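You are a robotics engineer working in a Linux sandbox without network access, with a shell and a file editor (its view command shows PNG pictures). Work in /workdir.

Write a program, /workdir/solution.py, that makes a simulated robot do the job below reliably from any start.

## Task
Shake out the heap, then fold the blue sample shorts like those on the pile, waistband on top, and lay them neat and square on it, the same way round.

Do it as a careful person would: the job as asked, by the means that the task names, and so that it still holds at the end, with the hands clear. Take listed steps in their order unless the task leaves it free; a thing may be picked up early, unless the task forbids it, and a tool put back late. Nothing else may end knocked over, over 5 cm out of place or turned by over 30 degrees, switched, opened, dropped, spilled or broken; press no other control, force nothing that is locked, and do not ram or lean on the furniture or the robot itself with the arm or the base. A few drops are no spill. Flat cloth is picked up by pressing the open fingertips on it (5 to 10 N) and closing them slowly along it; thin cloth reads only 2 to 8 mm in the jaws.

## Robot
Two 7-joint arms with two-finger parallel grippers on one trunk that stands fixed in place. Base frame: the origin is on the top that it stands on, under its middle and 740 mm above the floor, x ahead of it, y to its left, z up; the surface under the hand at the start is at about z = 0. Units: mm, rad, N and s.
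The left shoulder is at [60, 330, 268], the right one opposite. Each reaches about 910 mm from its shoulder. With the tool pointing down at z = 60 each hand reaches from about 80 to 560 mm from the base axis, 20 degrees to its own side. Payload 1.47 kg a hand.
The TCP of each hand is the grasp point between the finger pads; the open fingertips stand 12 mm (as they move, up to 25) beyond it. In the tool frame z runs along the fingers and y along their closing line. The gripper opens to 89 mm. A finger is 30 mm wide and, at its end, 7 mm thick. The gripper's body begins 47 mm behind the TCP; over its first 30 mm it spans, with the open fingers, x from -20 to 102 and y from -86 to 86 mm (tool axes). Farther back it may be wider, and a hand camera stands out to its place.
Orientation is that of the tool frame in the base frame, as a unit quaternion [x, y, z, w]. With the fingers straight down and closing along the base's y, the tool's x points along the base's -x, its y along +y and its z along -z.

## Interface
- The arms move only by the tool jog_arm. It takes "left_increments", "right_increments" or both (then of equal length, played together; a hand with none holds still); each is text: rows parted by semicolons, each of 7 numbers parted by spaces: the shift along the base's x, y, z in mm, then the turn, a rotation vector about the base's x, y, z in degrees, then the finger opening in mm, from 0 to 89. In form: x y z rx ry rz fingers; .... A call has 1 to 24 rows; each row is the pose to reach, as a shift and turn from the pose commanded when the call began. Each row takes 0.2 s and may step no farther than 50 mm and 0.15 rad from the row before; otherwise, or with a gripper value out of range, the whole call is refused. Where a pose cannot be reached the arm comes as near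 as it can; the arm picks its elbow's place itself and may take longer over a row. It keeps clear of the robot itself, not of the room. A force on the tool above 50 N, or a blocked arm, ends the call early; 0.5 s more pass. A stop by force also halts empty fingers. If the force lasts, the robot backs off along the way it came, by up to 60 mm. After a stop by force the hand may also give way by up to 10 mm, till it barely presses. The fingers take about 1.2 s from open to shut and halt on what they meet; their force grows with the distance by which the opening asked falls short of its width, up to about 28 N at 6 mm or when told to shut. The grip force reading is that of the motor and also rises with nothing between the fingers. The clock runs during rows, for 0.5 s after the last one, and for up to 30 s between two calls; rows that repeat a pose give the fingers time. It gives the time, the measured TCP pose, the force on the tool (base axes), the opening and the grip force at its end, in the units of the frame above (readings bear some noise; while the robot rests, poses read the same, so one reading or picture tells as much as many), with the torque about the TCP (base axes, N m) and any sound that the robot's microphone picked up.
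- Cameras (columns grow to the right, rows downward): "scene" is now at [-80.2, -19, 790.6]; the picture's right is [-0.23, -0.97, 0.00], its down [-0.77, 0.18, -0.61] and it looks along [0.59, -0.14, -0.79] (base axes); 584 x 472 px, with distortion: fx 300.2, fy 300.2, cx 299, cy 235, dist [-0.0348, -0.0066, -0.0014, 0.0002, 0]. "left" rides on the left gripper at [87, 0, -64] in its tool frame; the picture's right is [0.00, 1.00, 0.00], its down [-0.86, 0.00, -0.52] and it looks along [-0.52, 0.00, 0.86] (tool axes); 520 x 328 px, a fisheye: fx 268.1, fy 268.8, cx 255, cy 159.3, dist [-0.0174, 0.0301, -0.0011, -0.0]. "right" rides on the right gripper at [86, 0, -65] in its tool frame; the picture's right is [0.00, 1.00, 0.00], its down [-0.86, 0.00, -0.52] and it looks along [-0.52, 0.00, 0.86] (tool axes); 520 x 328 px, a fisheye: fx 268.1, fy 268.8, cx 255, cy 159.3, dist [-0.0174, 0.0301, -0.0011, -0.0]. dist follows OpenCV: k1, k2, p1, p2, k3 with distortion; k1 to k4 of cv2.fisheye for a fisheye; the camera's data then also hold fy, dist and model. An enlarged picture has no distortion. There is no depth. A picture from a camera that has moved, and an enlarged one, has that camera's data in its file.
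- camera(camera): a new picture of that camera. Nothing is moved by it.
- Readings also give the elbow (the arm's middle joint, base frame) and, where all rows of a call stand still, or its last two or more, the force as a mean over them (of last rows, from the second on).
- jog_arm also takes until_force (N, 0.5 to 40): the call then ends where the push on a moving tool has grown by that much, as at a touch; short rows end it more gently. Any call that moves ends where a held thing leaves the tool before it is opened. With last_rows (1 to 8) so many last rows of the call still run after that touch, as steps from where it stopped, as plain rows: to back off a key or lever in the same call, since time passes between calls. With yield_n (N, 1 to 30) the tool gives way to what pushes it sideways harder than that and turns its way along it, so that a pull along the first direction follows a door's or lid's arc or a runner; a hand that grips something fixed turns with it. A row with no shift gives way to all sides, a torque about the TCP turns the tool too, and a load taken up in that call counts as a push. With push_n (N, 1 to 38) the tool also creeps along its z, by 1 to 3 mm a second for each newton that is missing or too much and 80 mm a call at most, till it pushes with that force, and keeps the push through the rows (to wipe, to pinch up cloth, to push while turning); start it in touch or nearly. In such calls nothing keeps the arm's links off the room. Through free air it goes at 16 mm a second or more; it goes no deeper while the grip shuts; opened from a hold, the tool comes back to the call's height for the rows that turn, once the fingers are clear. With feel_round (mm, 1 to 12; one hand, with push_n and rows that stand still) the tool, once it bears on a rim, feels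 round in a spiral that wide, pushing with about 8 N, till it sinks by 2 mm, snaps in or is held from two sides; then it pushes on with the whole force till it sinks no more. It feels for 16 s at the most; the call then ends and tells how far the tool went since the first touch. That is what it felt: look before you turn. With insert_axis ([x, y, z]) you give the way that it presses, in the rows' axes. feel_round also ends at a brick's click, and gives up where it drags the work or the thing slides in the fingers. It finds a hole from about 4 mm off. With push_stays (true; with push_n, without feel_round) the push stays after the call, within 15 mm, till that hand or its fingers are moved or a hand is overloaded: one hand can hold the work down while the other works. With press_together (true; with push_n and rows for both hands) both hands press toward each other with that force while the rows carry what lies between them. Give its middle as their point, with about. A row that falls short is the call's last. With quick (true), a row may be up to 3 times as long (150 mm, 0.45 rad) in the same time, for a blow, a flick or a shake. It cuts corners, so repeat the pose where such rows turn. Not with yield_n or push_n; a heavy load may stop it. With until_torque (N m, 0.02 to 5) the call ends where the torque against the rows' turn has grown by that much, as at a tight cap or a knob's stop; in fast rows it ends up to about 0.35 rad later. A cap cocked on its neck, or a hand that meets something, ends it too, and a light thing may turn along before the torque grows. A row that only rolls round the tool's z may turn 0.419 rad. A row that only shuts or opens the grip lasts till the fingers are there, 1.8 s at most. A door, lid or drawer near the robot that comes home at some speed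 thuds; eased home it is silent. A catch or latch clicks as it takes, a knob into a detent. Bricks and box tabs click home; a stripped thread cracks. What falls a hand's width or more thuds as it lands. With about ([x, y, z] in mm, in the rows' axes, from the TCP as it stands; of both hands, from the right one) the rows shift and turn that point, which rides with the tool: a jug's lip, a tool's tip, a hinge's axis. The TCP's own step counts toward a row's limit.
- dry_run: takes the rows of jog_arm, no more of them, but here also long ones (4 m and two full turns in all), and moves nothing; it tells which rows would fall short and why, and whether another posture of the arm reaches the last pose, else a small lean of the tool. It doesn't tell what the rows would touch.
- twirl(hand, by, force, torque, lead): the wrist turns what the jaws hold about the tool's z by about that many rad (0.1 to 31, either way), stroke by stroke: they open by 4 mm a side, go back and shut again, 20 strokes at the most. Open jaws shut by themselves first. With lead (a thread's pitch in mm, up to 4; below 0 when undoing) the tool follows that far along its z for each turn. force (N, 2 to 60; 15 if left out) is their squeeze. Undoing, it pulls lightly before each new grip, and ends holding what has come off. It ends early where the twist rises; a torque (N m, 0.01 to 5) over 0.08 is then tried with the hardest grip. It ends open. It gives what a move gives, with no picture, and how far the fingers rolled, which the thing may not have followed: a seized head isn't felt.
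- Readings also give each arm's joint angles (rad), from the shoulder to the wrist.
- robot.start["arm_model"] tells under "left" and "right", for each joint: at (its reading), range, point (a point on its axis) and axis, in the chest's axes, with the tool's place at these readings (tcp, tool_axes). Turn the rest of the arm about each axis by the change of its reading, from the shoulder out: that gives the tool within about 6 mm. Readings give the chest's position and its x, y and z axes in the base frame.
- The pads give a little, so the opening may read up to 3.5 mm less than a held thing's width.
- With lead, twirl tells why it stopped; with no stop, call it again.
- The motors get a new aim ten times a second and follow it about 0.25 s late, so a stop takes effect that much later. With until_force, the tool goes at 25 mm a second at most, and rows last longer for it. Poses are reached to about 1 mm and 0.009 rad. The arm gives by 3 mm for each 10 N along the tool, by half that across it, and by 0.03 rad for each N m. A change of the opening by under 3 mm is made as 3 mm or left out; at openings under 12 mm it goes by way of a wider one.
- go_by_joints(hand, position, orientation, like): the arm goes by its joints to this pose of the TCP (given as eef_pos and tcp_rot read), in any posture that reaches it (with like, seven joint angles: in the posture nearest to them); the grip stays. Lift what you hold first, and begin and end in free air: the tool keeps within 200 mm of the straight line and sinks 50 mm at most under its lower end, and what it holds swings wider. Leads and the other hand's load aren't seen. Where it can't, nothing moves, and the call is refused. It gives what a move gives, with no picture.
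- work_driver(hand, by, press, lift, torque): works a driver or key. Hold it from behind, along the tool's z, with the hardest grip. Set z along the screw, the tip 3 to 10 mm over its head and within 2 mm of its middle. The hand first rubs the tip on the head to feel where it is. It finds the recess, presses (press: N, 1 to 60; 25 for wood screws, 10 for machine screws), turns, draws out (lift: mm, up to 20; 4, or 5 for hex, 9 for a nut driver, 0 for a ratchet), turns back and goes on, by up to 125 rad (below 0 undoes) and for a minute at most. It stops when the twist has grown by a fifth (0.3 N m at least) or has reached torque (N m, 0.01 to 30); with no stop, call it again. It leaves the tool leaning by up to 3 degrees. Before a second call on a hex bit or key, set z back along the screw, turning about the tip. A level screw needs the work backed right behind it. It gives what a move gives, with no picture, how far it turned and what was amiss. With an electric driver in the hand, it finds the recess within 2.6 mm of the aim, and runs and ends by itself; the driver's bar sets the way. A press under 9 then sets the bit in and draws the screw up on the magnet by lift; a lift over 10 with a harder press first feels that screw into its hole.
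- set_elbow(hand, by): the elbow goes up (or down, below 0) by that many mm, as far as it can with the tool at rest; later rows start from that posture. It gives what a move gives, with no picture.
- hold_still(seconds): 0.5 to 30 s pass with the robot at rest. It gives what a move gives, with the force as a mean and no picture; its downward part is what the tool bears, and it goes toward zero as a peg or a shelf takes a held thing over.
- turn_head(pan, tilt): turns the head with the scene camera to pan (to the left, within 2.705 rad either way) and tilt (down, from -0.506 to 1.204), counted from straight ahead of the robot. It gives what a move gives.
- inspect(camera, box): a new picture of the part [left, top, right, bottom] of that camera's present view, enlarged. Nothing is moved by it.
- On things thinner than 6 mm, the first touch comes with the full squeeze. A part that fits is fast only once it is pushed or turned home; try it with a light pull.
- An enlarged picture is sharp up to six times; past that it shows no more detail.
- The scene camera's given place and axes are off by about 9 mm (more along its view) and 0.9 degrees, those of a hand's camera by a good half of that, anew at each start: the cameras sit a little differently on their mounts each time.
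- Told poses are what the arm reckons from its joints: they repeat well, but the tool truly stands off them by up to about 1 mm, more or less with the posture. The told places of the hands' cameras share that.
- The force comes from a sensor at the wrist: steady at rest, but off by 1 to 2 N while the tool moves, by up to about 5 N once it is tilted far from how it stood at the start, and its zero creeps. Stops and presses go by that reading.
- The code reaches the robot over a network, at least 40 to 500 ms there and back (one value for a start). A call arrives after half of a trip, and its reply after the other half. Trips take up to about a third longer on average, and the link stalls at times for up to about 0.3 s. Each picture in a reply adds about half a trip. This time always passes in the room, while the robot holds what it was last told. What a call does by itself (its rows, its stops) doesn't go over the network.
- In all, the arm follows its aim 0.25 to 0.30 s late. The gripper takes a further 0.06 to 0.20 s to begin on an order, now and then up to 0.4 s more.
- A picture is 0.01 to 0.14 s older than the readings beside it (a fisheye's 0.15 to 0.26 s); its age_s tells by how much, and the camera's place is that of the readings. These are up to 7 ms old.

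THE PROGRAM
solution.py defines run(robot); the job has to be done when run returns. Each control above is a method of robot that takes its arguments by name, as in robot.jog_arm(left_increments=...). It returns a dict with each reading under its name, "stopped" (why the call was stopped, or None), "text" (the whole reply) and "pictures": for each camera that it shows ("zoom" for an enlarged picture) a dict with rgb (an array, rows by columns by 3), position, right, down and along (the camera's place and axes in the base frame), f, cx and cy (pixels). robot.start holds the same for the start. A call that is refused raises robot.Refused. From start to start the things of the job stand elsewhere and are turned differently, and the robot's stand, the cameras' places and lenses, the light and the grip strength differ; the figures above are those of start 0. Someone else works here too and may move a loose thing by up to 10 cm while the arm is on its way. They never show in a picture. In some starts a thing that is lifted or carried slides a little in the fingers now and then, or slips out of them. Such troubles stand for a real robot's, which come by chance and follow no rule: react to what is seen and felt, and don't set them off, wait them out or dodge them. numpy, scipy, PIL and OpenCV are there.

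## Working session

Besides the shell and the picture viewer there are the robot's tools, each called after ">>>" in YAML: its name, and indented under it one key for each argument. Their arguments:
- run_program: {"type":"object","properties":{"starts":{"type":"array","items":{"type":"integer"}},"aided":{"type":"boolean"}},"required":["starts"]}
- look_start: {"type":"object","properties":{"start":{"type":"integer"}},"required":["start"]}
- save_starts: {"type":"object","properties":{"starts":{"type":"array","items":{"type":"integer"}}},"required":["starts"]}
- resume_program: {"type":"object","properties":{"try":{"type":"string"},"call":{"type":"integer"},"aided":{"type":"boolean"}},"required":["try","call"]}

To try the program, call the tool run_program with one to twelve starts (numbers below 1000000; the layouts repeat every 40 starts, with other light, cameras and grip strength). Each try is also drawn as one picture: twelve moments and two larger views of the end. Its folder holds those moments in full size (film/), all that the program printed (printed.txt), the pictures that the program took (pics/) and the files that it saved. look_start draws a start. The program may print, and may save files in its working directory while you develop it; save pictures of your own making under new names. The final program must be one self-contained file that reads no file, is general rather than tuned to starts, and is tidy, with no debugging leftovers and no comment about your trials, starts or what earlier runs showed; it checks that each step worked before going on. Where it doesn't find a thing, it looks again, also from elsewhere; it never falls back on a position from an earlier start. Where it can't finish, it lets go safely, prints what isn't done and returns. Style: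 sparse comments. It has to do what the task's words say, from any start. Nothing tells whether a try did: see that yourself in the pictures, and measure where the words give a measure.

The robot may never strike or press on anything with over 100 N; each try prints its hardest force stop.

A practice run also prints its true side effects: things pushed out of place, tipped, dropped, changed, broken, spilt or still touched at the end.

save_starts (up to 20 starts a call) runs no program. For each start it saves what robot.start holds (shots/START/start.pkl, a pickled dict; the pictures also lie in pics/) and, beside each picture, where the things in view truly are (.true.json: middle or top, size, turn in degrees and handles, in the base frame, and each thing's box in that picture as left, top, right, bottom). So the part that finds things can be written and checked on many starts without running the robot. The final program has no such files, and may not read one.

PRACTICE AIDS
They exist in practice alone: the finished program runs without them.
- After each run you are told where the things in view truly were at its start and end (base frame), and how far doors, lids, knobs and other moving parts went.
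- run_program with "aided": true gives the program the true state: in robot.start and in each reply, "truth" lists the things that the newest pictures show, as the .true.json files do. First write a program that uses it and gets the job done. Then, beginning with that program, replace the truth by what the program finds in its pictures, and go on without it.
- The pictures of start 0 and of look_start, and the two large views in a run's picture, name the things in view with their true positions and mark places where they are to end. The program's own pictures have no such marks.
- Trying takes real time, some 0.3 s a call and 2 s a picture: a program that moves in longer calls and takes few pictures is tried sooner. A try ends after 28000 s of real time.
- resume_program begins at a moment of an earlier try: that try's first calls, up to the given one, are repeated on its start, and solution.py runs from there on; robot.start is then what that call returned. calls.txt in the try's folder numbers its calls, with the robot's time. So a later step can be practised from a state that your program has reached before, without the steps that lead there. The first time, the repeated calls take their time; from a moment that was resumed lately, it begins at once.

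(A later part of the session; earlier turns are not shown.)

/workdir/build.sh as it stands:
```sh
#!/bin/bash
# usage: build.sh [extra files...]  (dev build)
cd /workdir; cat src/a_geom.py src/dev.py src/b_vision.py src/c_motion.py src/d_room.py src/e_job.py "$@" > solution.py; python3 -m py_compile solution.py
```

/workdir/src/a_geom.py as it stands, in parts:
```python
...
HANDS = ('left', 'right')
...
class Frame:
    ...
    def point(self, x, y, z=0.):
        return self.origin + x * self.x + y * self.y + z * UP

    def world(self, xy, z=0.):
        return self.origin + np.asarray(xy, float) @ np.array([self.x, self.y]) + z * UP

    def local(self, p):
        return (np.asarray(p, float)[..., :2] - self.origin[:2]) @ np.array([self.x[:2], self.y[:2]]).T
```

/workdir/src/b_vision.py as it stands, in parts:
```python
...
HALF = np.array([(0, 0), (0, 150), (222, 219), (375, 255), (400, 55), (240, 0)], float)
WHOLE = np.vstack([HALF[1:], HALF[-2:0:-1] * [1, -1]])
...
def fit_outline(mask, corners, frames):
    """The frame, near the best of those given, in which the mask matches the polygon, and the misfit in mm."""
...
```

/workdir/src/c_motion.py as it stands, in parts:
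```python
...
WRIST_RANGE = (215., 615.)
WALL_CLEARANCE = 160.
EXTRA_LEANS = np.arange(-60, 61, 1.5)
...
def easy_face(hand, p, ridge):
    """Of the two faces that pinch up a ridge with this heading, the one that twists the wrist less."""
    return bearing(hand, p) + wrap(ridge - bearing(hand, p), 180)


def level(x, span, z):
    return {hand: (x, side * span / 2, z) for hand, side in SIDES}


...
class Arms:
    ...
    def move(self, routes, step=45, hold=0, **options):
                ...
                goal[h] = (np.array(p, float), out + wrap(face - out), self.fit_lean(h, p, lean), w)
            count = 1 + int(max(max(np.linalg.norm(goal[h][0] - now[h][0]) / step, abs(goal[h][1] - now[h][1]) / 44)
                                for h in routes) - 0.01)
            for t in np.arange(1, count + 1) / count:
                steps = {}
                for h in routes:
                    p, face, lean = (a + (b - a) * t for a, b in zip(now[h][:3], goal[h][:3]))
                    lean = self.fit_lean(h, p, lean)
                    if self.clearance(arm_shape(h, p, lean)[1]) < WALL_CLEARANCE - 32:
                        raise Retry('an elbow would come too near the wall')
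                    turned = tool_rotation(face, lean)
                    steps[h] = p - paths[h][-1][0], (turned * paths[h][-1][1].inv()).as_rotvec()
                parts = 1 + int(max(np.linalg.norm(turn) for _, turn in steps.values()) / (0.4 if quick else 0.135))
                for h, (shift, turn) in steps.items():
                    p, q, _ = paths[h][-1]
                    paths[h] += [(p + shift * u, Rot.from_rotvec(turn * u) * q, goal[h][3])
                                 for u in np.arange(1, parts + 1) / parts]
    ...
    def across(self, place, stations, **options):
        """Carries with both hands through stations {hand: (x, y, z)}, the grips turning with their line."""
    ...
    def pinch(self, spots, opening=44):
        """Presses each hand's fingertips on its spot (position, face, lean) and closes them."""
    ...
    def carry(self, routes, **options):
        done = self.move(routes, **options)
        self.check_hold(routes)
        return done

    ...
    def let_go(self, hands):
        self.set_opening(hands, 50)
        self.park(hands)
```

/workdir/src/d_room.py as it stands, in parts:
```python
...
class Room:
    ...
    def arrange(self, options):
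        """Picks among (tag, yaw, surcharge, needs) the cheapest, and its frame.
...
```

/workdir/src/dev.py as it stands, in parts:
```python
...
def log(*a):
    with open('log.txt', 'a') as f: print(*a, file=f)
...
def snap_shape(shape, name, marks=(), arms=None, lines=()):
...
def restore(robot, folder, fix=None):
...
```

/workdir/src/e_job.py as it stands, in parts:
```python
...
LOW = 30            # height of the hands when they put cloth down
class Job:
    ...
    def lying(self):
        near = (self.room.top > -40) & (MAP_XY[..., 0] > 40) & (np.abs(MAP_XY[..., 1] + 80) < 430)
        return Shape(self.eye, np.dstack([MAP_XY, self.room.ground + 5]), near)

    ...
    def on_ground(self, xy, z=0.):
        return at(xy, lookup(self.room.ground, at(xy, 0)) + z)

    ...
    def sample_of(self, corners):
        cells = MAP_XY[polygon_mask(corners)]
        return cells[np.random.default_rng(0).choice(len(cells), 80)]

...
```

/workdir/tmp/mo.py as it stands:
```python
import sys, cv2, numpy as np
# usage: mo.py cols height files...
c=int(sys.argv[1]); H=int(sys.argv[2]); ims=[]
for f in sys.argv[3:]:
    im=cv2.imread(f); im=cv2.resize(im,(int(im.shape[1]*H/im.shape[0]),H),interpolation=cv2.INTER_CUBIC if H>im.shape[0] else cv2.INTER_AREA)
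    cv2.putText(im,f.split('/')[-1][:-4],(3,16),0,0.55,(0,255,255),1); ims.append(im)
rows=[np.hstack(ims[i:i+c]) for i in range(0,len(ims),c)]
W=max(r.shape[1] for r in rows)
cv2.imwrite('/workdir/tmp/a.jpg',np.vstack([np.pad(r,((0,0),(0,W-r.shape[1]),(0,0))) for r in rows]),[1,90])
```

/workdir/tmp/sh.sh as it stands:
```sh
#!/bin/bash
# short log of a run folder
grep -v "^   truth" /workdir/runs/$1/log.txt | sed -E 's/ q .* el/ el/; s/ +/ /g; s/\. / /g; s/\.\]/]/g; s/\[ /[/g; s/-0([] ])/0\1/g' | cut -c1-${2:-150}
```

View /workdir/tmp/a.jpg

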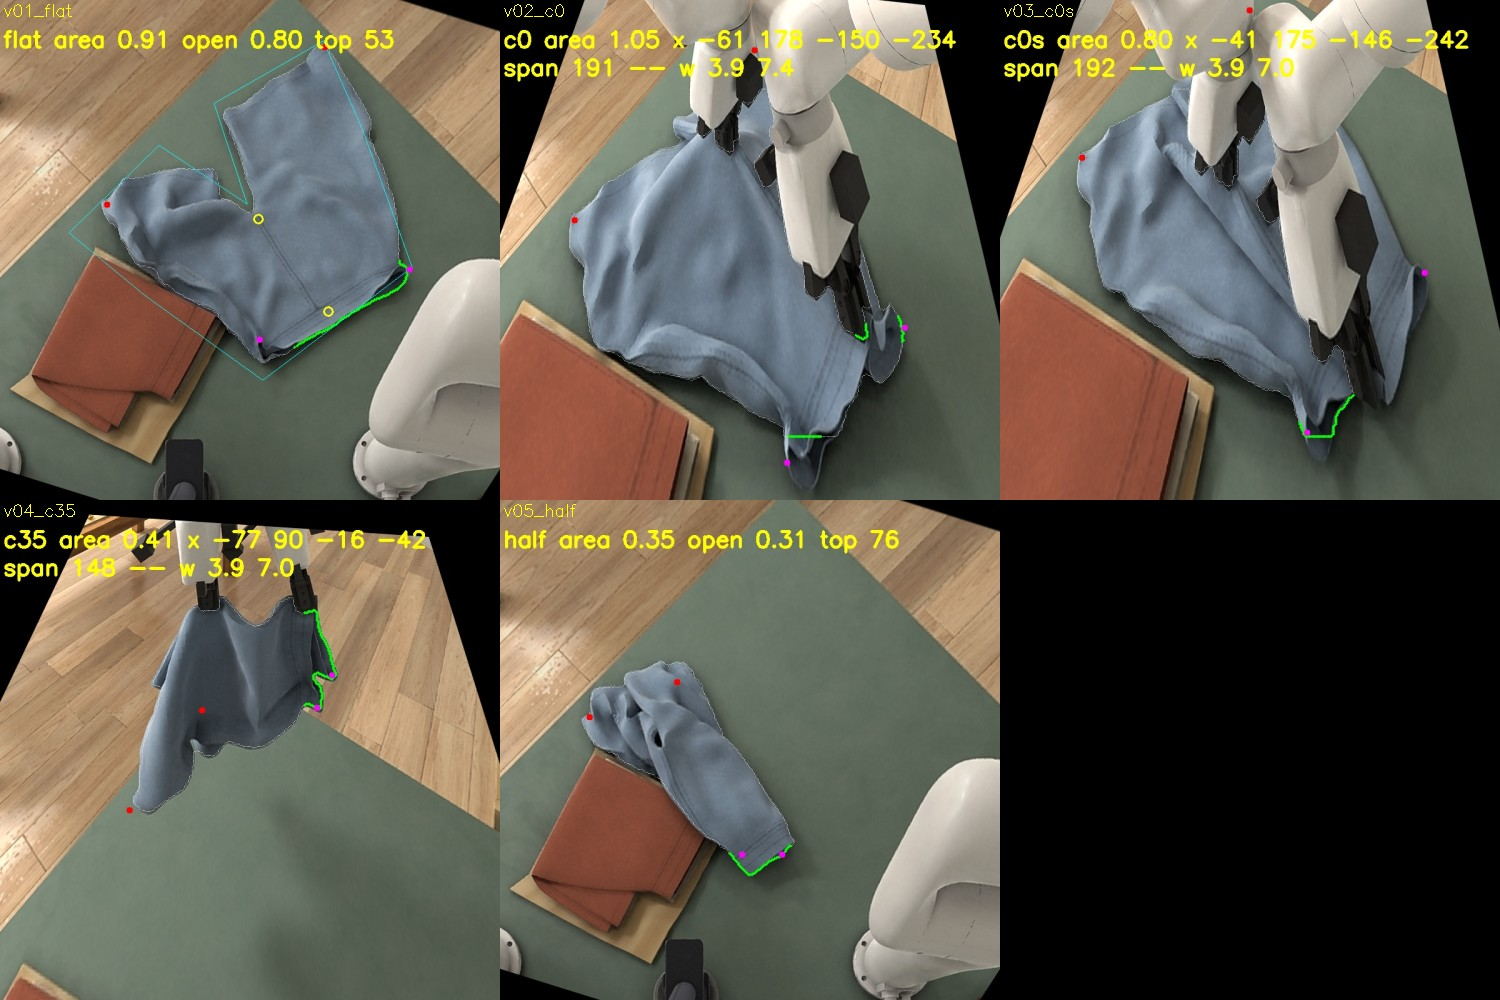

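```bash
cd /workdir; sed -i 's/^WALL_CLEARANCE = 160./WALL_CLEARANCE = 142./; s/WALL_CLEARANCE - 32/WALL_CLEARANCE - 24/' src/c_motion.py
cat > tmp/x2.py <<'E'


def edge_spread(self, pinches=(), pair=(), yaws=range(-60, 61, 5), step=30):
    arms = self.arms
    span = arms.span()
    needs = dict(cloth=self.sample_of(WHOLE), pinches=pinches, pair=pair, holds=[level(200, span, 100), level(12, span, LOW)])
    square = arms.table.yaw - 90
    _, frame = self.room.arrange([(None, yaw, ((yaw - square) / 8) ** 2, needs) for yaw in yaws])
    x = max(arms.table.local(frame.point(0, y))[1] for y in (-200, 200)) / np.cos(np.radians(frame.yaw - square)) + 60
    log('edge at', x)
    arms.across(frame, [level(x, span, 450)], step=60, hold=3)
    arms.across(frame, [level(x, span, 150), level(x - 120, span, 90), level(12, span, LOW + 5)], step=step)
    arms.let_go(HANDS)
    return frame


def run(robot):
    job = restore(robot, '015_start0', [3, 4, -2, 0, -11, 3]); arms = job.arms
    frame = edge_spread(job, [('right', (222, -200)), ('right', (222, 200)), ('left', (222, 200)), ('right', (222, 20))])
    shape = job.lying()
    frame, misfit = fit_outline(shape.mask, WHOLE, [frame])
    hips = [shape.edge[np.argmin(np.abs(frame.local(shape.edge)[:, 0] - 222) + 1000 * (frame.local(shape.edge)[:, 1] * s < 100))] for s in (1, -1)]
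    log('misfit', misfit, frame.local(np.array(hips)))
    snap_shape(shape, 'flat', hips, lines=[frame.world(WHOLE)])
    yl, yr = frame.local(np.array(hips))[:, 1] - [16, -16]
    spot = job.on_ground(frame.point(222, yr))
    arms.pinch({'right': (spot, easy_face('right', spot, frame.yaw), 0)})
    g = job.on_ground(frame.point(222, yl))[2]
    arms.carry({'right': [(frame.point(222, y, z), None, None, 0) for y, z in ((yr * 0.75, 130), (0, 205), (yl * 0.6, 160), (yl * 0.85, 90 + g), (yl, 36 + g))]}, step=30)
    arms.let_go(['right'])
    snap_shape(job.lying(), 'half', [], lines=[frame.world(HALF)])
E
./build.sh tmp/x2.py
```

```text
(no output)
```

>>> resume_program:
  try: "015_start0"
  call: 57
  aided: true

```text
start 0: the program crashed; ended at 99 s after 6 calls; force stops 0; side effects: sample on the floor; picture: runs/020_start0/film.png
truly, at the start (base frame, mm): blue sample shorts middle [486.0, -188.0, 32.0], its own corners (two of the hem, then the upper outer ends) [[429.0, -188.0, 1.0], [538.0, -258.0, 2.0], [548.0, -199.0, 2.0], [459.0, -96.0, 1.0]], the middle of its top edge [565.0, -115.0, 4.0], 23% lying open; folded shorts middle [239.0, 113.0, 30.0], turned 153.0 degrees; folded shorts middle [242.0, 105.0, 14.0], turned 151.0 degrees; sample board middle [241.0, 107.0, 3.0], turned 152.0 degrees; graded nest leaflet middle [541.0, -827.0, 120.0], turned 135.0 degrees
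truly, at the end (base frame, mm): blue sample shorts middle [890.0, -2.0, -720.0], its own corners (two of the hem, then the upper outer ends) [[893.0, 184.0, -739.0], [961.0, -7.0, -739.0], [856.0, -201.0, -717.0], [979.0, 26.0, -729.0]], the middle of its top edge [930.0, -75.0, -700.0], 33% lying open
Traceback (most recent call last):
  File "solution.py", line 889, in run
    shape = job.lying()
  File "solution.py", line 771, in lying
    return Shape(self.eye, np.dstack([MAP_XY, self.room.ground + 5]), near)
  File "solution.py", line 345, in __init__
    raise Retry('the shorts are not in view')
<run_path>.Retry: the shorts are not in view
```

```bash
cd /workdir; tmp/sh.sh 020_start0 | head -22; python3 tmp/mo.py 2 640 runs/020_start0/v*.jpg
```

```text
table [812 -160 0] 135.0 790.5453813665604 pile [238 112 0] 152.02379503691094 1.390011689242433
arrange 23 Non [265 -230 0] 15.0
edge at 679.2484442703322
l t90.9 [886 77 450] err [-53 -14 10] face -127 [52 -17] F [1 1 -1] w 3.5 g 27.9 el-724 20s
r t90.9 [956 -185 450] err [-71 -19 11] face -35 [54 8] F [0 0 -1] w 2.0 g 27.8 el-355 20s
 ['right hand out of reach, approached as far as the arm can: row 7 (row 7: the arm is stretched; short by 17.0 mm and 0.0 rad)']
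l t93.5 [603 1 73] err [278 74 107] face -123 [52 -16] F [1 1 0] w 3.5 g 28.4 el-755 31s
r t93.5 [673 -261 73] err [268 72 132] face -32 [53 9] F [0 0 -2] w 2.0 g 27.5 el-379 31s
 ['right hand out of reach, approached as far as the arm can: row 10 (row 10: the arm is stretched; short by 29.0 mm and 0.0 rad)']
l t95.8 [881 75 180] err [0 1 -3] face -123 [52 -16] F [1 1 0] w 49.1 g 0.0 el-756 40s
r t95.8 [941 -189 204] err [0 0 2] face -32 [54 9] F [0 0 0] w 49.5 g 0.0 el-379 40s
l t99.2 [450 420 380] err [0 0 0] face 13 [0 0] F [0 0 0] w 88.9 g 0.1 el-583 44s
r t99.2 [640 -440 380] err [0 1 0] face -10 [3 0] F [0 0 0] w 88.5 g 0.0 el-229 44s[ WARN:0@0.007] global loadsave.cpp:275 findDecoder imread_('runs/020_start0/v*.jpg'): can't open/read file: check file path/integrity
Traceback (most recent call last):
  File "/workdir/tmp/mo.py", line 5, in <module>
    im=cv2.imread(f); im=cv2.resize(im,(int(im.shape[1]*H/im.shape[0]),H),interpolation=cv2.INTER_CUBIC if H>im.shape[0] else cv2.INTER_AREA)
                                            ^^^^^^^^
AttributeError: 'NoneType' object has no attribute 'shape'
```

View /workdir/tmp/a.jpg

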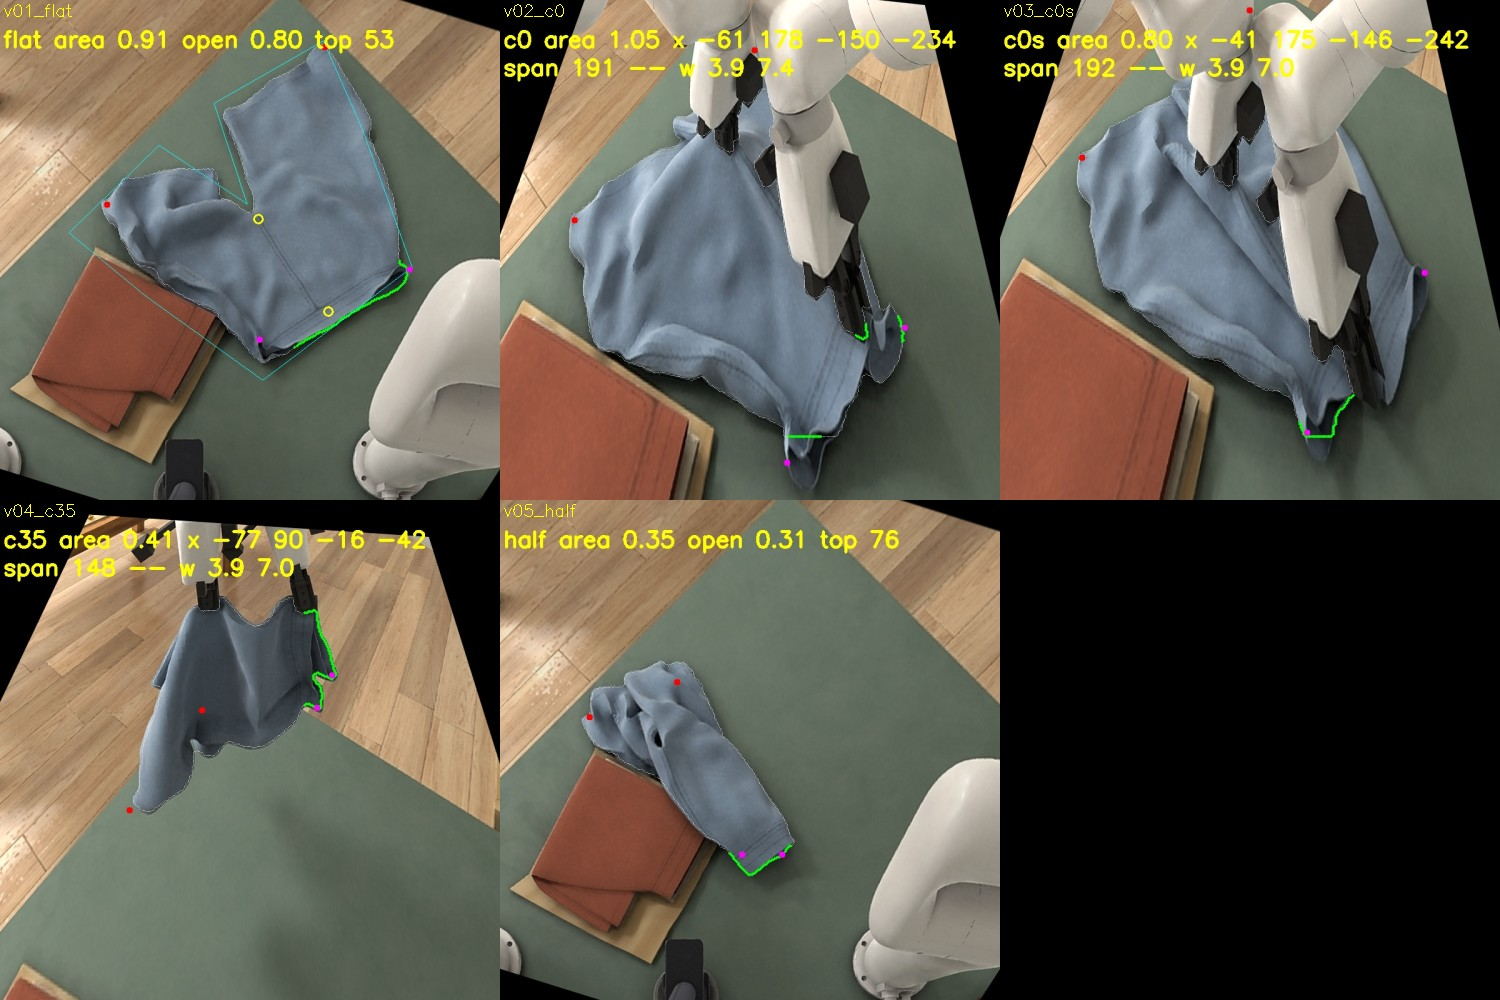

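```bash
cd /workdir; ls; ls runs | tail -30; wc -l src/*; cat build.sh; cat src/a_geom.py src/dev.py
```

```text
__pycache__
build.sh
pics
runs
shots
solution.py
src
start0
tmp
012_start32
012_start35
012_start39
013_start0
013_start1
013_start13
013_start22
013_start3
013_start39
014_start0
014_start1
014_start13
014_start22
014_start25
014_start3
014_start39
014_start5
015_start0
015_start1
015_start13
015_start22
015_start25
015_start3
015_start39
015_start5
016_start22
017_start22
018_start0
019_start0
020_start0
   62 src/a_geom.py
  296 src/b_vision.py
  210 src/c_motion.py
   79 src/d_room.py
   83 src/dev.py
  139 src/e_job.py
  869 total
#!/bin/bash
# usage: build.sh [extra files...]  (dev build)
cd /workdir; cat src/a_geom.py src/dev.py src/b_vision.py src/c_motion.py src/d_room.py src/e_job.py "$@" > solution.py; python3 -m py_compile solution.py
"""Shake out the blue shorts, fold them like those on the pile and lay them on it."""
import cv2
import numpy as np
from scipy.ndimage import map_coordinates, maximum_filter1d, minimum_filter1d
from scipy.optimize import least_squares, minimize
from scipy.spatial.transform import Rotation as Rot

HANDS = ('left', 'right')
SIDES = (('left', 1), ('right', -1))
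OTHER = {'left': 'right', 'right': 'left'}
SHOULDER = {'left': np.array([60., 330., 268.]), 'right': np.array([60., -330., 268.])}
UP = np.array([0., 0., 1.])


class Retry(Exception):
    """A step did not work; the garment has to be taken up again."""


def unit(v):
    v = np.asarray(v, float)
    return v / (np.linalg.norm(v, axis=-1, keepdims=True) + 1e-9)


def at(p, z):
    return np.array([p[0], p[1], z], float)


def gap(p, q):
    return float(np.hypot(p[0] - q[0], p[1] - q[1]))


def heading(v):
    return float(np.degrees(np.arctan2(v[1], v[0])))


def way(degrees):
    return np.array([np.cos(np.radians(degrees)), np.sin(np.radians(degrees)), 0.])


def wrap(angle, period=360):
    return (angle + period / 2) % period - period / 2


def bearing(hand, p):
    return heading(at(p, 0) - SHOULDER[hand])


class Frame:
    """A level frame on the table."""

    def __init__(self, origin, yaw):
        self.origin, self.yaw = at(origin, 0), float(yaw)
        self.x, self.y = way(yaw), way(yaw + 90)

    def point(self, x, y, z=0.):
        return self.origin + x * self.x + y * self.y + z * UP

    def world(self, xy, z=0.):
        return self.origin + np.asarray(xy, float) @ np.array([self.x, self.y]) + z * UP

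    def local(self, p):
        return (np.asarray(p, float)[..., :2] - self.origin[:2]) @ np.array([self.x[:2], self.y[:2]]).T


import time as _time
np.set_printoptions(precision=0, suppress=True, linewidth=250)
_T0 = _time.time()
_N = [0]
_TRUTH = [None]
def log(*a):
    with open('log.txt', 'a') as f: print(*a, file=f)
def log_truth(r):
    for t in r.get('truth', []):
        if 'blue' in t['name']:
            _TRUTH[0] = t
            log('   truth', 'open', t.get('lies_open'), 'top', t.get('top_z'), 'corners', np.array(t['own_corners']).astype(int).tolist(), 'neck', t.get('neck'))
def log_jog(a, goals):
    r = a.last
    for h, (p, q, w) in goals.items():
        f, l = a.stance(h)
        log(h[0], 't%.1f' % r['clock'], p, 'err', a.position(h) - p, 'face', round(f), l[:2], 'F', a.force(h), 'w', a.width(h), 'g', r[h + '_grip_force'],
            'q', ' '.join('%.1f' % v for v in r[h + '_joint angles']), 'el%d' % (a.table.local(r[h + '_elbow'])[1] - a.table.wall) if a.table else '', '%ds' % (_time.time() - _T0))
    ex = [l for l in r['text'].split('\n') if not l.startswith(('left_', 'right_', 'chest', 'head', 'clock', 'left joints', 'right joints', 'stops so', 'hardest', 'truth'))]
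    if ex: log('   ', str(ex)[:300])
def held(arms):
    t = arms.last.get('truth') or []
    t = [x for x in t if 'blue' in x['name']] or [_TRUTH[0]]
    if not t[0]: return '??'
    c = np.array(t[0]['own_corners']); out = ''
    for h in HANDS:
        d = np.linalg.norm(c - arms.position(h), axis=1)
        out += 'HHWW'[np.argmin(d)] if d.min() < 60 else '-'
    return out
def to_map(shape, p):
    S = shape.surface[::2, ::2]; d = np.linalg.norm(project(shape.cam, S) - project(shape.cam, np.array(p, float)), axis=-1)
    return MAP_XY[::2, ::2].reshape(-1, 2)[np.argmin(d)]
def true_band(shape):
    t = _TRUTH[0]
    if not t: return np.zeros(len(shape.edge), bool)
    a, n, b = (to_map(shape, p) for p in (t['own_corners'][2], t['neck'], t['own_corners'][3]))
    line = np.vstack([np.linspace(a, n, 40), np.linspace(n, b, 40)])
    return np.linalg.norm(shape.edge[:, None] - line, axis=-1).min(1) < 22
def snap_shape(shape, name, marks=(), arms=None, lines=()):
    hang = np.ptp(shape.surface[..., 2]) > 200
    S = cv2.resize(shape.surface.astype(np.float32), None, fx=2, fy=2)
    im = sample(shape.cam, shape.cam['rgb'], S)[..., ::-1]
    im = np.clip(im * 150 / max(60, np.percentile(im[im > 0], 80)), 0, 255).astype(np.uint8).copy()
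    px = lambda p: (int(p[1] - MAP_LOW[1]), int(p[0] - MAP_LOW[0]))
    for p, b in zip(shape.edge, shape.band): cv2.circle(im, px(p), 2 if b else 0, (0, 255, 0) if b else (255, 255, 255), -1)
    for p in marks: cv2.circle(im, px(p), 7, (0, 255, 255), 2)
    for l in lines: cv2.polylines(im, [np.array([px(p) for p in l])], True, (255, 255, 0), 1)
    t = _TRUTH[0]; text = name + ' area %.2f' % (shape.area / 147000)
    if t:
        for i, p in enumerate(t['own_corners']): cv2.circle(im, px(to_map(shape, p)), 5, (0, 0, 255) if i < 2 else (255, 0, 255), -1)
        text += ' x ' + ' '.join('%d' % ((np.array(p) - shape.surface[0, 0]) @ unit(np.cross(shape.surface[0, 0] - shape.surface[9, 0], shape.surface[0, 0] - shape.surface[0, 9]))) for p in t['own_corners']) if hang else ' open %.2f top %d' % (t['lies_open'], t['top_z'])
    im = (im[60:860, 300:1100][:, ::-1] if hang else im[200:1000, 200:1000][::-1, ::-1]).copy()
    cv2.putText(im, text, (5, 75), 0, 1.2, (0, 255, 255), 3)
    if arms: cv2.putText(im, 'span %d %s w %.1f %.1f' % (arms.span(), held(arms), arms.width('left'), arms.width('right')), (5, 120), 0, 1.2, (0, 255, 255), 3)
    _N[0] += 1
    cv2.imwrite('v%02d_%s.jpg' % (_N[0], name), im)
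    import pickle
    enc = lambda c: {**c, 'rgb': cv2.imencode('.png', c['rgb'])[1]}
    pickle.dump({'cam': enc(shape.cam), 'tiles': [enc(c) for c in shape.tiles], 'truth': t, 'surface': shape.surface[::4, ::4].astype(np.float32), 'mask': np.packbits(shape.mask)}, open('v%02d_%s.pkl' % (_N[0], name), 'wb'))

def save_job(job):
    import pickle
    pickle.dump({'fix': job.eye.fix, 'tint': job.eye.tint, 'told': job.eye.told, 'cam': job.cam0}, open('job.pkl', 'wb'))
def restore(robot, folder, fix=None):
    import pickle, json, glob, os
    job = Job(robot); job.arms.last = robot.hold_still(seconds=0.5); eye = job.eye = Eye.__new__(Eye); eye.robot = robot
    folder = '/workdir/runs/' + folder
    if fix is None:
        d = pickle.load(open(folder + '/job.pkl', 'rb')); eye.fix, eye.tint, eye.told, cam = d['fix'], d['tint'], d['told'], d['cam']
    else:
        def load(p):
            c = {k: (np.array(v) if isinstance(v, list) else v) for k, v in json.load(open(p[:-4] + '.json')).items()}; c['rgb'] = cv2.imread(p)[:, :, ::-1]; return c
        fs = sorted(glob.glob(folder + '/pics/*scene.png')); eye.told = load(fs[1]); eye.tint = table_colour(eye.told)
        eye.fix = np.array([*np.radians(np.array(fix[:3]) / 10), *fix[3:]]); cam = remounted(load(fs[2]), eye.fix)
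    eye.whole = lambda: cam; job.survey(); del eye.whole
    job.arms.opening = {h: 0 if job.arms.width(h) < 15 else job.arms.width(h) for h in HANDS}
    return job
def photo(job, name, points=None, margin=40):
    cam = job.eye.close_up(np.array(points), margin) if points is not None else job.eye.whole()
    _N[0] += 1
    cv2.imwrite('v%02d_%s.jpg' % (_N[0], name), cam['rgb'][..., ::-1])
```

```bash
cd /workdir; cat src/b_vision.py
```

```text
# ---------------------------------------------------------------- seeing

CELL = 2.0
MAP_LOW = np.array([-200., -700.])
MAP_XY = np.stack(np.mgrid[:560, :650], -1) * CELL + MAP_LOW


def project(cam, points):
    d = np.asarray(points, float) - cam['position']
    x, y, z = (d @ cam[axis] for axis in ('right', 'down', 'along'))
    k = cam.get('dist')
    if cam.get('model') == 'fisheye':
        r = np.hypot(x, y) + 1e-9
        t = np.arctan2(r, z)
        bent = t * np.polyval([*k[3::-1], 1], t * t) / r
        a, b, seen = x * bent, y * bent, t < 1.3
    else:
        a, b = x / np.maximum(z, 1), y / np.maximum(z, 1)
        r2 = a * a + b * b
        seen = (z > 1) & (r2 < 3)
        if k is not None:
            g = 1 + r2 * (k[0] + r2 * (k[1] + r2 * k[4]))
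            a, b = (a * g + 2 * k[2] * a * b + k[3] * (r2 + 2 * a * a),
                    b * g + 2 * k[3] * a * b + k[2] * (r2 + 2 * b * b))
    uv = np.stack([cam['f'] * a + cam['cx'], cam.get('fy', cam['f']) * b + cam['cy']], -1)
    return np.where(seen[..., None], uv, -1e4)


def sample(cam, image, points, outside=0.):
    """The image's values at a 2-d array of points in space."""
    uv = project(cam, points).astype(np.float32)
    return cv2.remap(image.astype(np.float32), uv[..., 0], uv[..., 1], cv2.INTER_LINEAR,
                     borderValue=(outside,) * 4)


def from_above(cam, mask, z):
    return sample(cam, mask, np.dstack([MAP_XY, np.full(MAP_XY.shape[:2], z)])) > 0.5


def remounted(cam, fix):
    """The camera turned by fix[:3] (rad) and shifted by fix[3:]."""
    turn = Rot.from_rotvec(fix[:3])
    axes = {axis: turn.apply(np.array(cam[axis], float)) for axis in ('right', 'down', 'along')}
    return {**cam, **axes, 'position': cam['position'] + fix[3:]}


def chroma(cam):
    rgb = cv2.GaussianBlur(cam['rgb'].astype(np.float32), (0, 0), 1.0) + 3
    return np.log(rgb[..., [0, 2]] / rgb[..., [1]])


def table_colour(cam):
    near = np.stack(np.mgrid[-50:400:5, -250:200:5, 0:1], -1)[:, :, 0]
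    values = sample(cam, chroma(cam), near, np.nan).reshape(-1, 2)
    values = values[np.isfinite(values).all(1) & (values.sum(1) < -0.08) & (values[:, 0] < 0.03)]
    return np.median(values, 0)


def colours(cam, tint):
    """Masks of blue cloth, bare table and red cloth, told by their hue relative to the table's."""
    red, blue = np.moveaxis(chroma(cam) - tint, -1, 0)
    cool = red < 0.06
    return cool & (blue > 0.115), cool & (blue <= 0.115), (red > 0.45) & (blue > -0.27)


def disc(radius):
    n = 2 * int(round(radius / CELL)) + 1
    return cv2.getStructuringElement(cv2.MORPH_ELLIPSE, (n, n))


def largest(mask):
    mask = cv2.morphologyEx(mask.astype(np.uint8), cv2.MORPH_OPEN, disc(2))
    mask = cv2.morphologyEx(mask, cv2.MORPH_CLOSE, disc(4))
    count, labels, stats, _ = cv2.connectedComponentsWithStats(mask)
    return labels == 1 + np.argmax(stats[1:, 4]) if count > 1 else mask > 0


def outline(mask):
    """The outer contour, anticlockwise from above, in the base frame."""
    contours, _ = cv2.findContours(mask.astype(np.uint8), cv2.RETR_EXTERNAL, cv2.CHAIN_APPROX_NONE)
    return max(contours, key=cv2.contourArea)[:, 0, ::-1] * CELL + MAP_LOW


def polygon_mask(corners):
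    image = np.zeros(MAP_XY.shape[:2], np.uint8)
    cv2.fillPoly(image, [np.round((corners[:, :2] - MAP_LOW) / CELL * 8)[:, ::-1].astype(np.int32)], 1, shift=3)
    return image > 0


def depth_map(mask):
    """Distance to the mask's edge in mm, positive inside."""
    inside, outside = (cv2.distanceTransform(m.astype(np.uint8), cv2.DIST_L2, 5) for m in (mask, ~mask))
    return (inside - outside - np.where(mask, 0.5, -0.5)) * CELL


def lookup(image, points, cell=CELL):
    ij = (np.asarray(points)[..., :2] - MAP_LOW) / cell
    return map_coordinates(image, ij.reshape(-1, 2).T, float, order=1, mode='nearest').reshape(ij.shape[:-1])


def finger_offset(cam, position, rotation, width):
    """How far, in pixels, the dark fingertips lie from where the camera's data put them."""
    def fingers(back, grow):
        image = np.zeros(cam['rgb'].shape[:2], np.uint8)
        for side in (-1, 1):
            box = [(x, side * y, z) for x in (-15 - grow, 15 + grow) for z in (back, 12 + grow)
                   for y in (width / 2 - grow, width / 2 + 7 + grow)]
            uv = project(cam, position + rotation.apply(box))
            cv2.fillConvexPoly(image, cv2.convexHull((uv * 16).astype(np.int32)), 1, shift=4)
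        return image > 0

    inside = fingers(-8, 0)
    around = fingers(0, 4) & ~fingers(-30, 0)
    if not inside.any() or not around.any():
        return None
    kernel = (around / around.sum() - inside / inside.sum()).astype(np.float32)
    rows, cols = np.nonzero(kernel)
    top, left = rows.min(), cols.min()
    grey = cv2.GaussianBlur(cam['rgb'].max(-1).astype(np.float32), (0, 0), 1)
    light = np.clip(grey / np.percentile(grey, 2), 1.5, 3)
    score = cv2.matchTemplate(light, kernel[top:rows.max() + 1, left:cols.max() + 1], cv2.TM_CCORR)
    row, col = np.unravel_index(np.argmax(score), score.shape)
    return np.array([col - left, row - top], float) if score[row, col] > 0.6 else None


def mount_error(sightings):
    """The turn and shift of the head camera that best explain where known points were seen."""
    def misfit(fix):
        errors = [(project(remounted(cam, fix), p) - uv) * np.linalg.norm(p - cam['position']) / cam['f']
                  for cam, p, uv in sightings]
        return np.concatenate([*errors, fix[:3] / 0.016, fix[3:] / 9])

    fix = np.zeros(6)
    for loss in ('soft_l1', 'cauchy'):
        fix = least_squares(misfit, fix, loss=loss, f_scale=2, x_scale=[0.01] * 3 + [10] * 3).x
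    return fix


class Table(Frame):
    """Origin at the far right corner, x along the far edge, y toward the wall behind."""

    def __init__(self, top):
        edge = outline(top)

        def fit(yaw):
            xy = Frame((0, 0), yaw).local(edge)
            low = np.percentile(xy, 3, axis=0)
            return (np.abs(xy - low) < 3).sum(), yaw, low

        _, yaw, low = max(map(fit, np.arange(60, 165, 0.5)), key=lambda found: found[0])
        super().__init__(Frame((0, 0), yaw).world(low), yaw)
        self.wall = self.local(edge)[:, 1].max()


# Outline of folded shorts seen from above: x toward the side seams, y toward the waistband.
FOLDED = np.array([(-124, -109), (97, -109), (113, -82), (124, 46), (108, 48), (108, 57), (41, 59),
                   (28, 81), (28, 113), (-127, 113)], float)

# Outlines of the shorts halved and open: x from the waistband down the legs, y from the centre seam.
HALF = np.array([(0, 0), (0, 150), (222, 219), (375, 255), (400, 55), (240, 0)], float)
WHOLE = np.vstack([HALF[1:], HALF[-2:0:-1] * [1, -1]])


def along_polygon(corners, step=6):
    ends = np.roll(corners, -1, 0)
    return np.concatenate([np.linspace(a, b, max(1, int(gap(a, b) / step)), endpoint=False)
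                           for a, b in zip(corners, ends)])


def fit_outline(mask, corners, frames):
    """The frame, near the best of those given, in which the mask matches the polygon, and the misfit in mm."""
    depth = np.minimum(np.abs(depth_map(mask)), 25)
    edge = along_polygon(corners)

    def misfit(pose):
        return float(lookup(depth, Frame(pose[:2], pose[2]).world(edge)).mean())

    pose = min((np.array([*f.origin[:2], f.yaw]) for f in frames), key=misfit)
    best = minimize(misfit, pose, method='Nelder-Mead',
                    options={'initial_simplex': np.vstack([pose, pose + np.diag([8, 8, 4])])})
    return Frame(best.x[:2], best.x[2]), best.fun


def fit_folded(mask):
    middle = MAP_XY[mask].mean(0)
    frames = [Frame(middle - Frame((0, 0), yaw).point(-20, -8)[:2], yaw) for yaw in range(0, 360, 4)]
    return fit_outline(mask, FOLDED, frames)


class Shape:
    """The blue cloth as it lies on a surface, given as the point in space for each map cell."""

    def __init__(self, eye, surface, allowed):
        cam = self.cam = eye.close_up(surface[::10, ::10][allowed[::10, ::10]])
        self.mask = largest((sample(cam, colours(cam, eye.tint)[0], surface) > 0.5) & allowed)
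        self.area = self.mask.sum() * CELL ** 2
        if self.area < 8000:
            raise Retry('the shorts are not in view')
        self.edge = outline(self.mask)
        self.cells = MAP_XY[self.mask]
        round_ = disc(36).astype(np.float32)
        offsets = np.indices(round_.shape) - len(round_) // 2
        fill, *pull = (lookup(cv2.filter2D(self.mask.astype(np.float32), -1, (k / round_.sum()).astype(np.float32)),
                              self.edge) for k in (round_, *(round_ * offsets)))
        self.fill, self.inward = fill, unit(np.column_stack(pull))
        self.corners = np.nonzero((fill == minimum_filter1d(fill, 31, mode='wrap')) & (fill < 0.43))[0]
        self.surface = surface
        self.tiles = eye.tiles(surface[self.mask][::20])
        self.band = true_band(self)  # DEV

    def corner(self, near, reach=45):
        """The sharpest place on the outline within reach of a point."""
        distance = np.linalg.norm(self.edge - near[:2], axis=1)
        if distance.min() > reach:
            raise Retry('a corner is not where it should be')
        return self.edge[np.argmin(self.fill + distance / 1000 + (distance > reach))]

    def waistband(self):
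        """Places on the outline of the two ends of the longest stretch of waistband, or None."""
        band = minimum_filter1d(maximum_filter1d(self.band, 25, mode='wrap'), 25, mode='wrap')
        count = len(band)
        starts = np.nonzero(band & ~np.roll(band, 1))[0]
        if not len(starts):
            return None
        first, last = max(((s, s + np.argmin(np.roll(band, -s)) - 1) for s in starts), key=lambda run: run[1] - run[0])
        ends = []
        for end in (first, last):
            near = [c for c in self.corners if abs(wrap(c - end, count)) < 22]
            ends.append(min(near, key=lambda c: self.fill[c]) if near else end % count)
        return ends

    def pairs(self, avoid=None, favour=None):
        """Pairs of places on the outline and how little each promises as a hold that opens the cloth."""
        spots = np.union1d(self.corners, np.arange(0, len(self.edge), 12))
        first, second = (spots[k].ravel() for k in np.indices((len(spots),) * 2))
        a, b = self.edge[first], self.edge[second]
        length = np.linalg.norm(b - a, axis=1)
        normal = unit(b - a) @ [[0, 1], [-1, 0]]
        side = self.cells[::40] @ normal.T - (a * normal).sum(1)
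        flap = np.minimum((side > 10).mean(0), (side < -10).mean(0))
        notch = np.maximum(0, -lookup(depth_map(self.mask), np.linspace(a, b, 9))).mean(0)
        cost = (np.abs(390 - length) / 4 + np.maximum(0, 190 - length) * 10 + 150 * flap + 2 * notch
                + 250 * (np.maximum(self.fill[first], 0.29) + np.maximum(self.fill[second], 0.29) - 0.58))
        for pair, surcharge in ((avoid, 100), (favour, -25)):
            if pair is not None:
                near = [np.linalg.norm(p[:, None] - pair, axis=-1).min(1) < 80 for p in (a, b)]
                cost += surcharge * (near[0] & near[1])
        ends = self.waistband()
        if ends and gap(*self.edge[ends]) > 170:
            first, second = np.append(first, ends), np.append(second, ends[::-1])
            cost = np.append(cost, [-gap(*self.edge[ends]) / 2] * 2)
        return np.column_stack([first, second]), cost


class Eye:
    """The head camera, held in one pose and corrected by where it sees the robot's own fingers."""

    def __init__(self, robot):
        self.robot, self.fix, self.sightings = robot, np.zeros(6), []
        robot.turn_head(pan=-0.3, tilt=0.98)
        self.told = robot.camera(camera='scene')['pictures']['scene']
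        self.tint = table_colour(self.told)

    def whole(self):
        return remounted(self.robot.camera(camera='scene')['pictures']['scene'], self.fix)

    def close_up(self, points, margin=0):
        uv = project(remounted(self.told, self.fix), points)
        size = np.array(self.told['rgb'].shape[1::-1]) - 1
        low = np.clip(uv.min(0) - margin, 0, size - 40)
        high = np.clip(uv.max(0) + margin, low + 40, size)
        reply = self.robot.inspect(camera='scene', box=[int(v) for v in (*low, *high)])
        log_truth(reply)  # DEV
        return remounted(reply['pictures']['zoom'], self.fix)

    def tiles(self, points, zoom=4.5):
        """Close-ups that between them show the points."""
        cam = remounted(self.told, self.fix)
        uv = project(cam, points)
        low, size = uv.min(0), np.ptp(uv, axis=0)
        counts = np.ceil(size * zoom / cam['rgb'].shape[1::-1])
        tile = np.minimum((uv - low) / size * counts, counts - 1).astype(int)
        return [self.close_up(points[(tile == t).all(1)], 5) for t in np.unique(tile, axis=0)]

    def sight_fingers(self, position, rotation, width):
        across, down = self.told['right'], self.told['down']
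        cam = self.close_up([position - 110 * across - 90 * down, position + 110 * across + 90 * down])
        offset = finger_offset(cam, position, rotation, width)
        if offset is not None:
            tips = position + rotation.apply([0, 0, 6])
            self.sightings.append((cam, tips, project(cam, tips) + offset))

    def calibrate(self):
        self.fix = mount_error(self.sightings)
```

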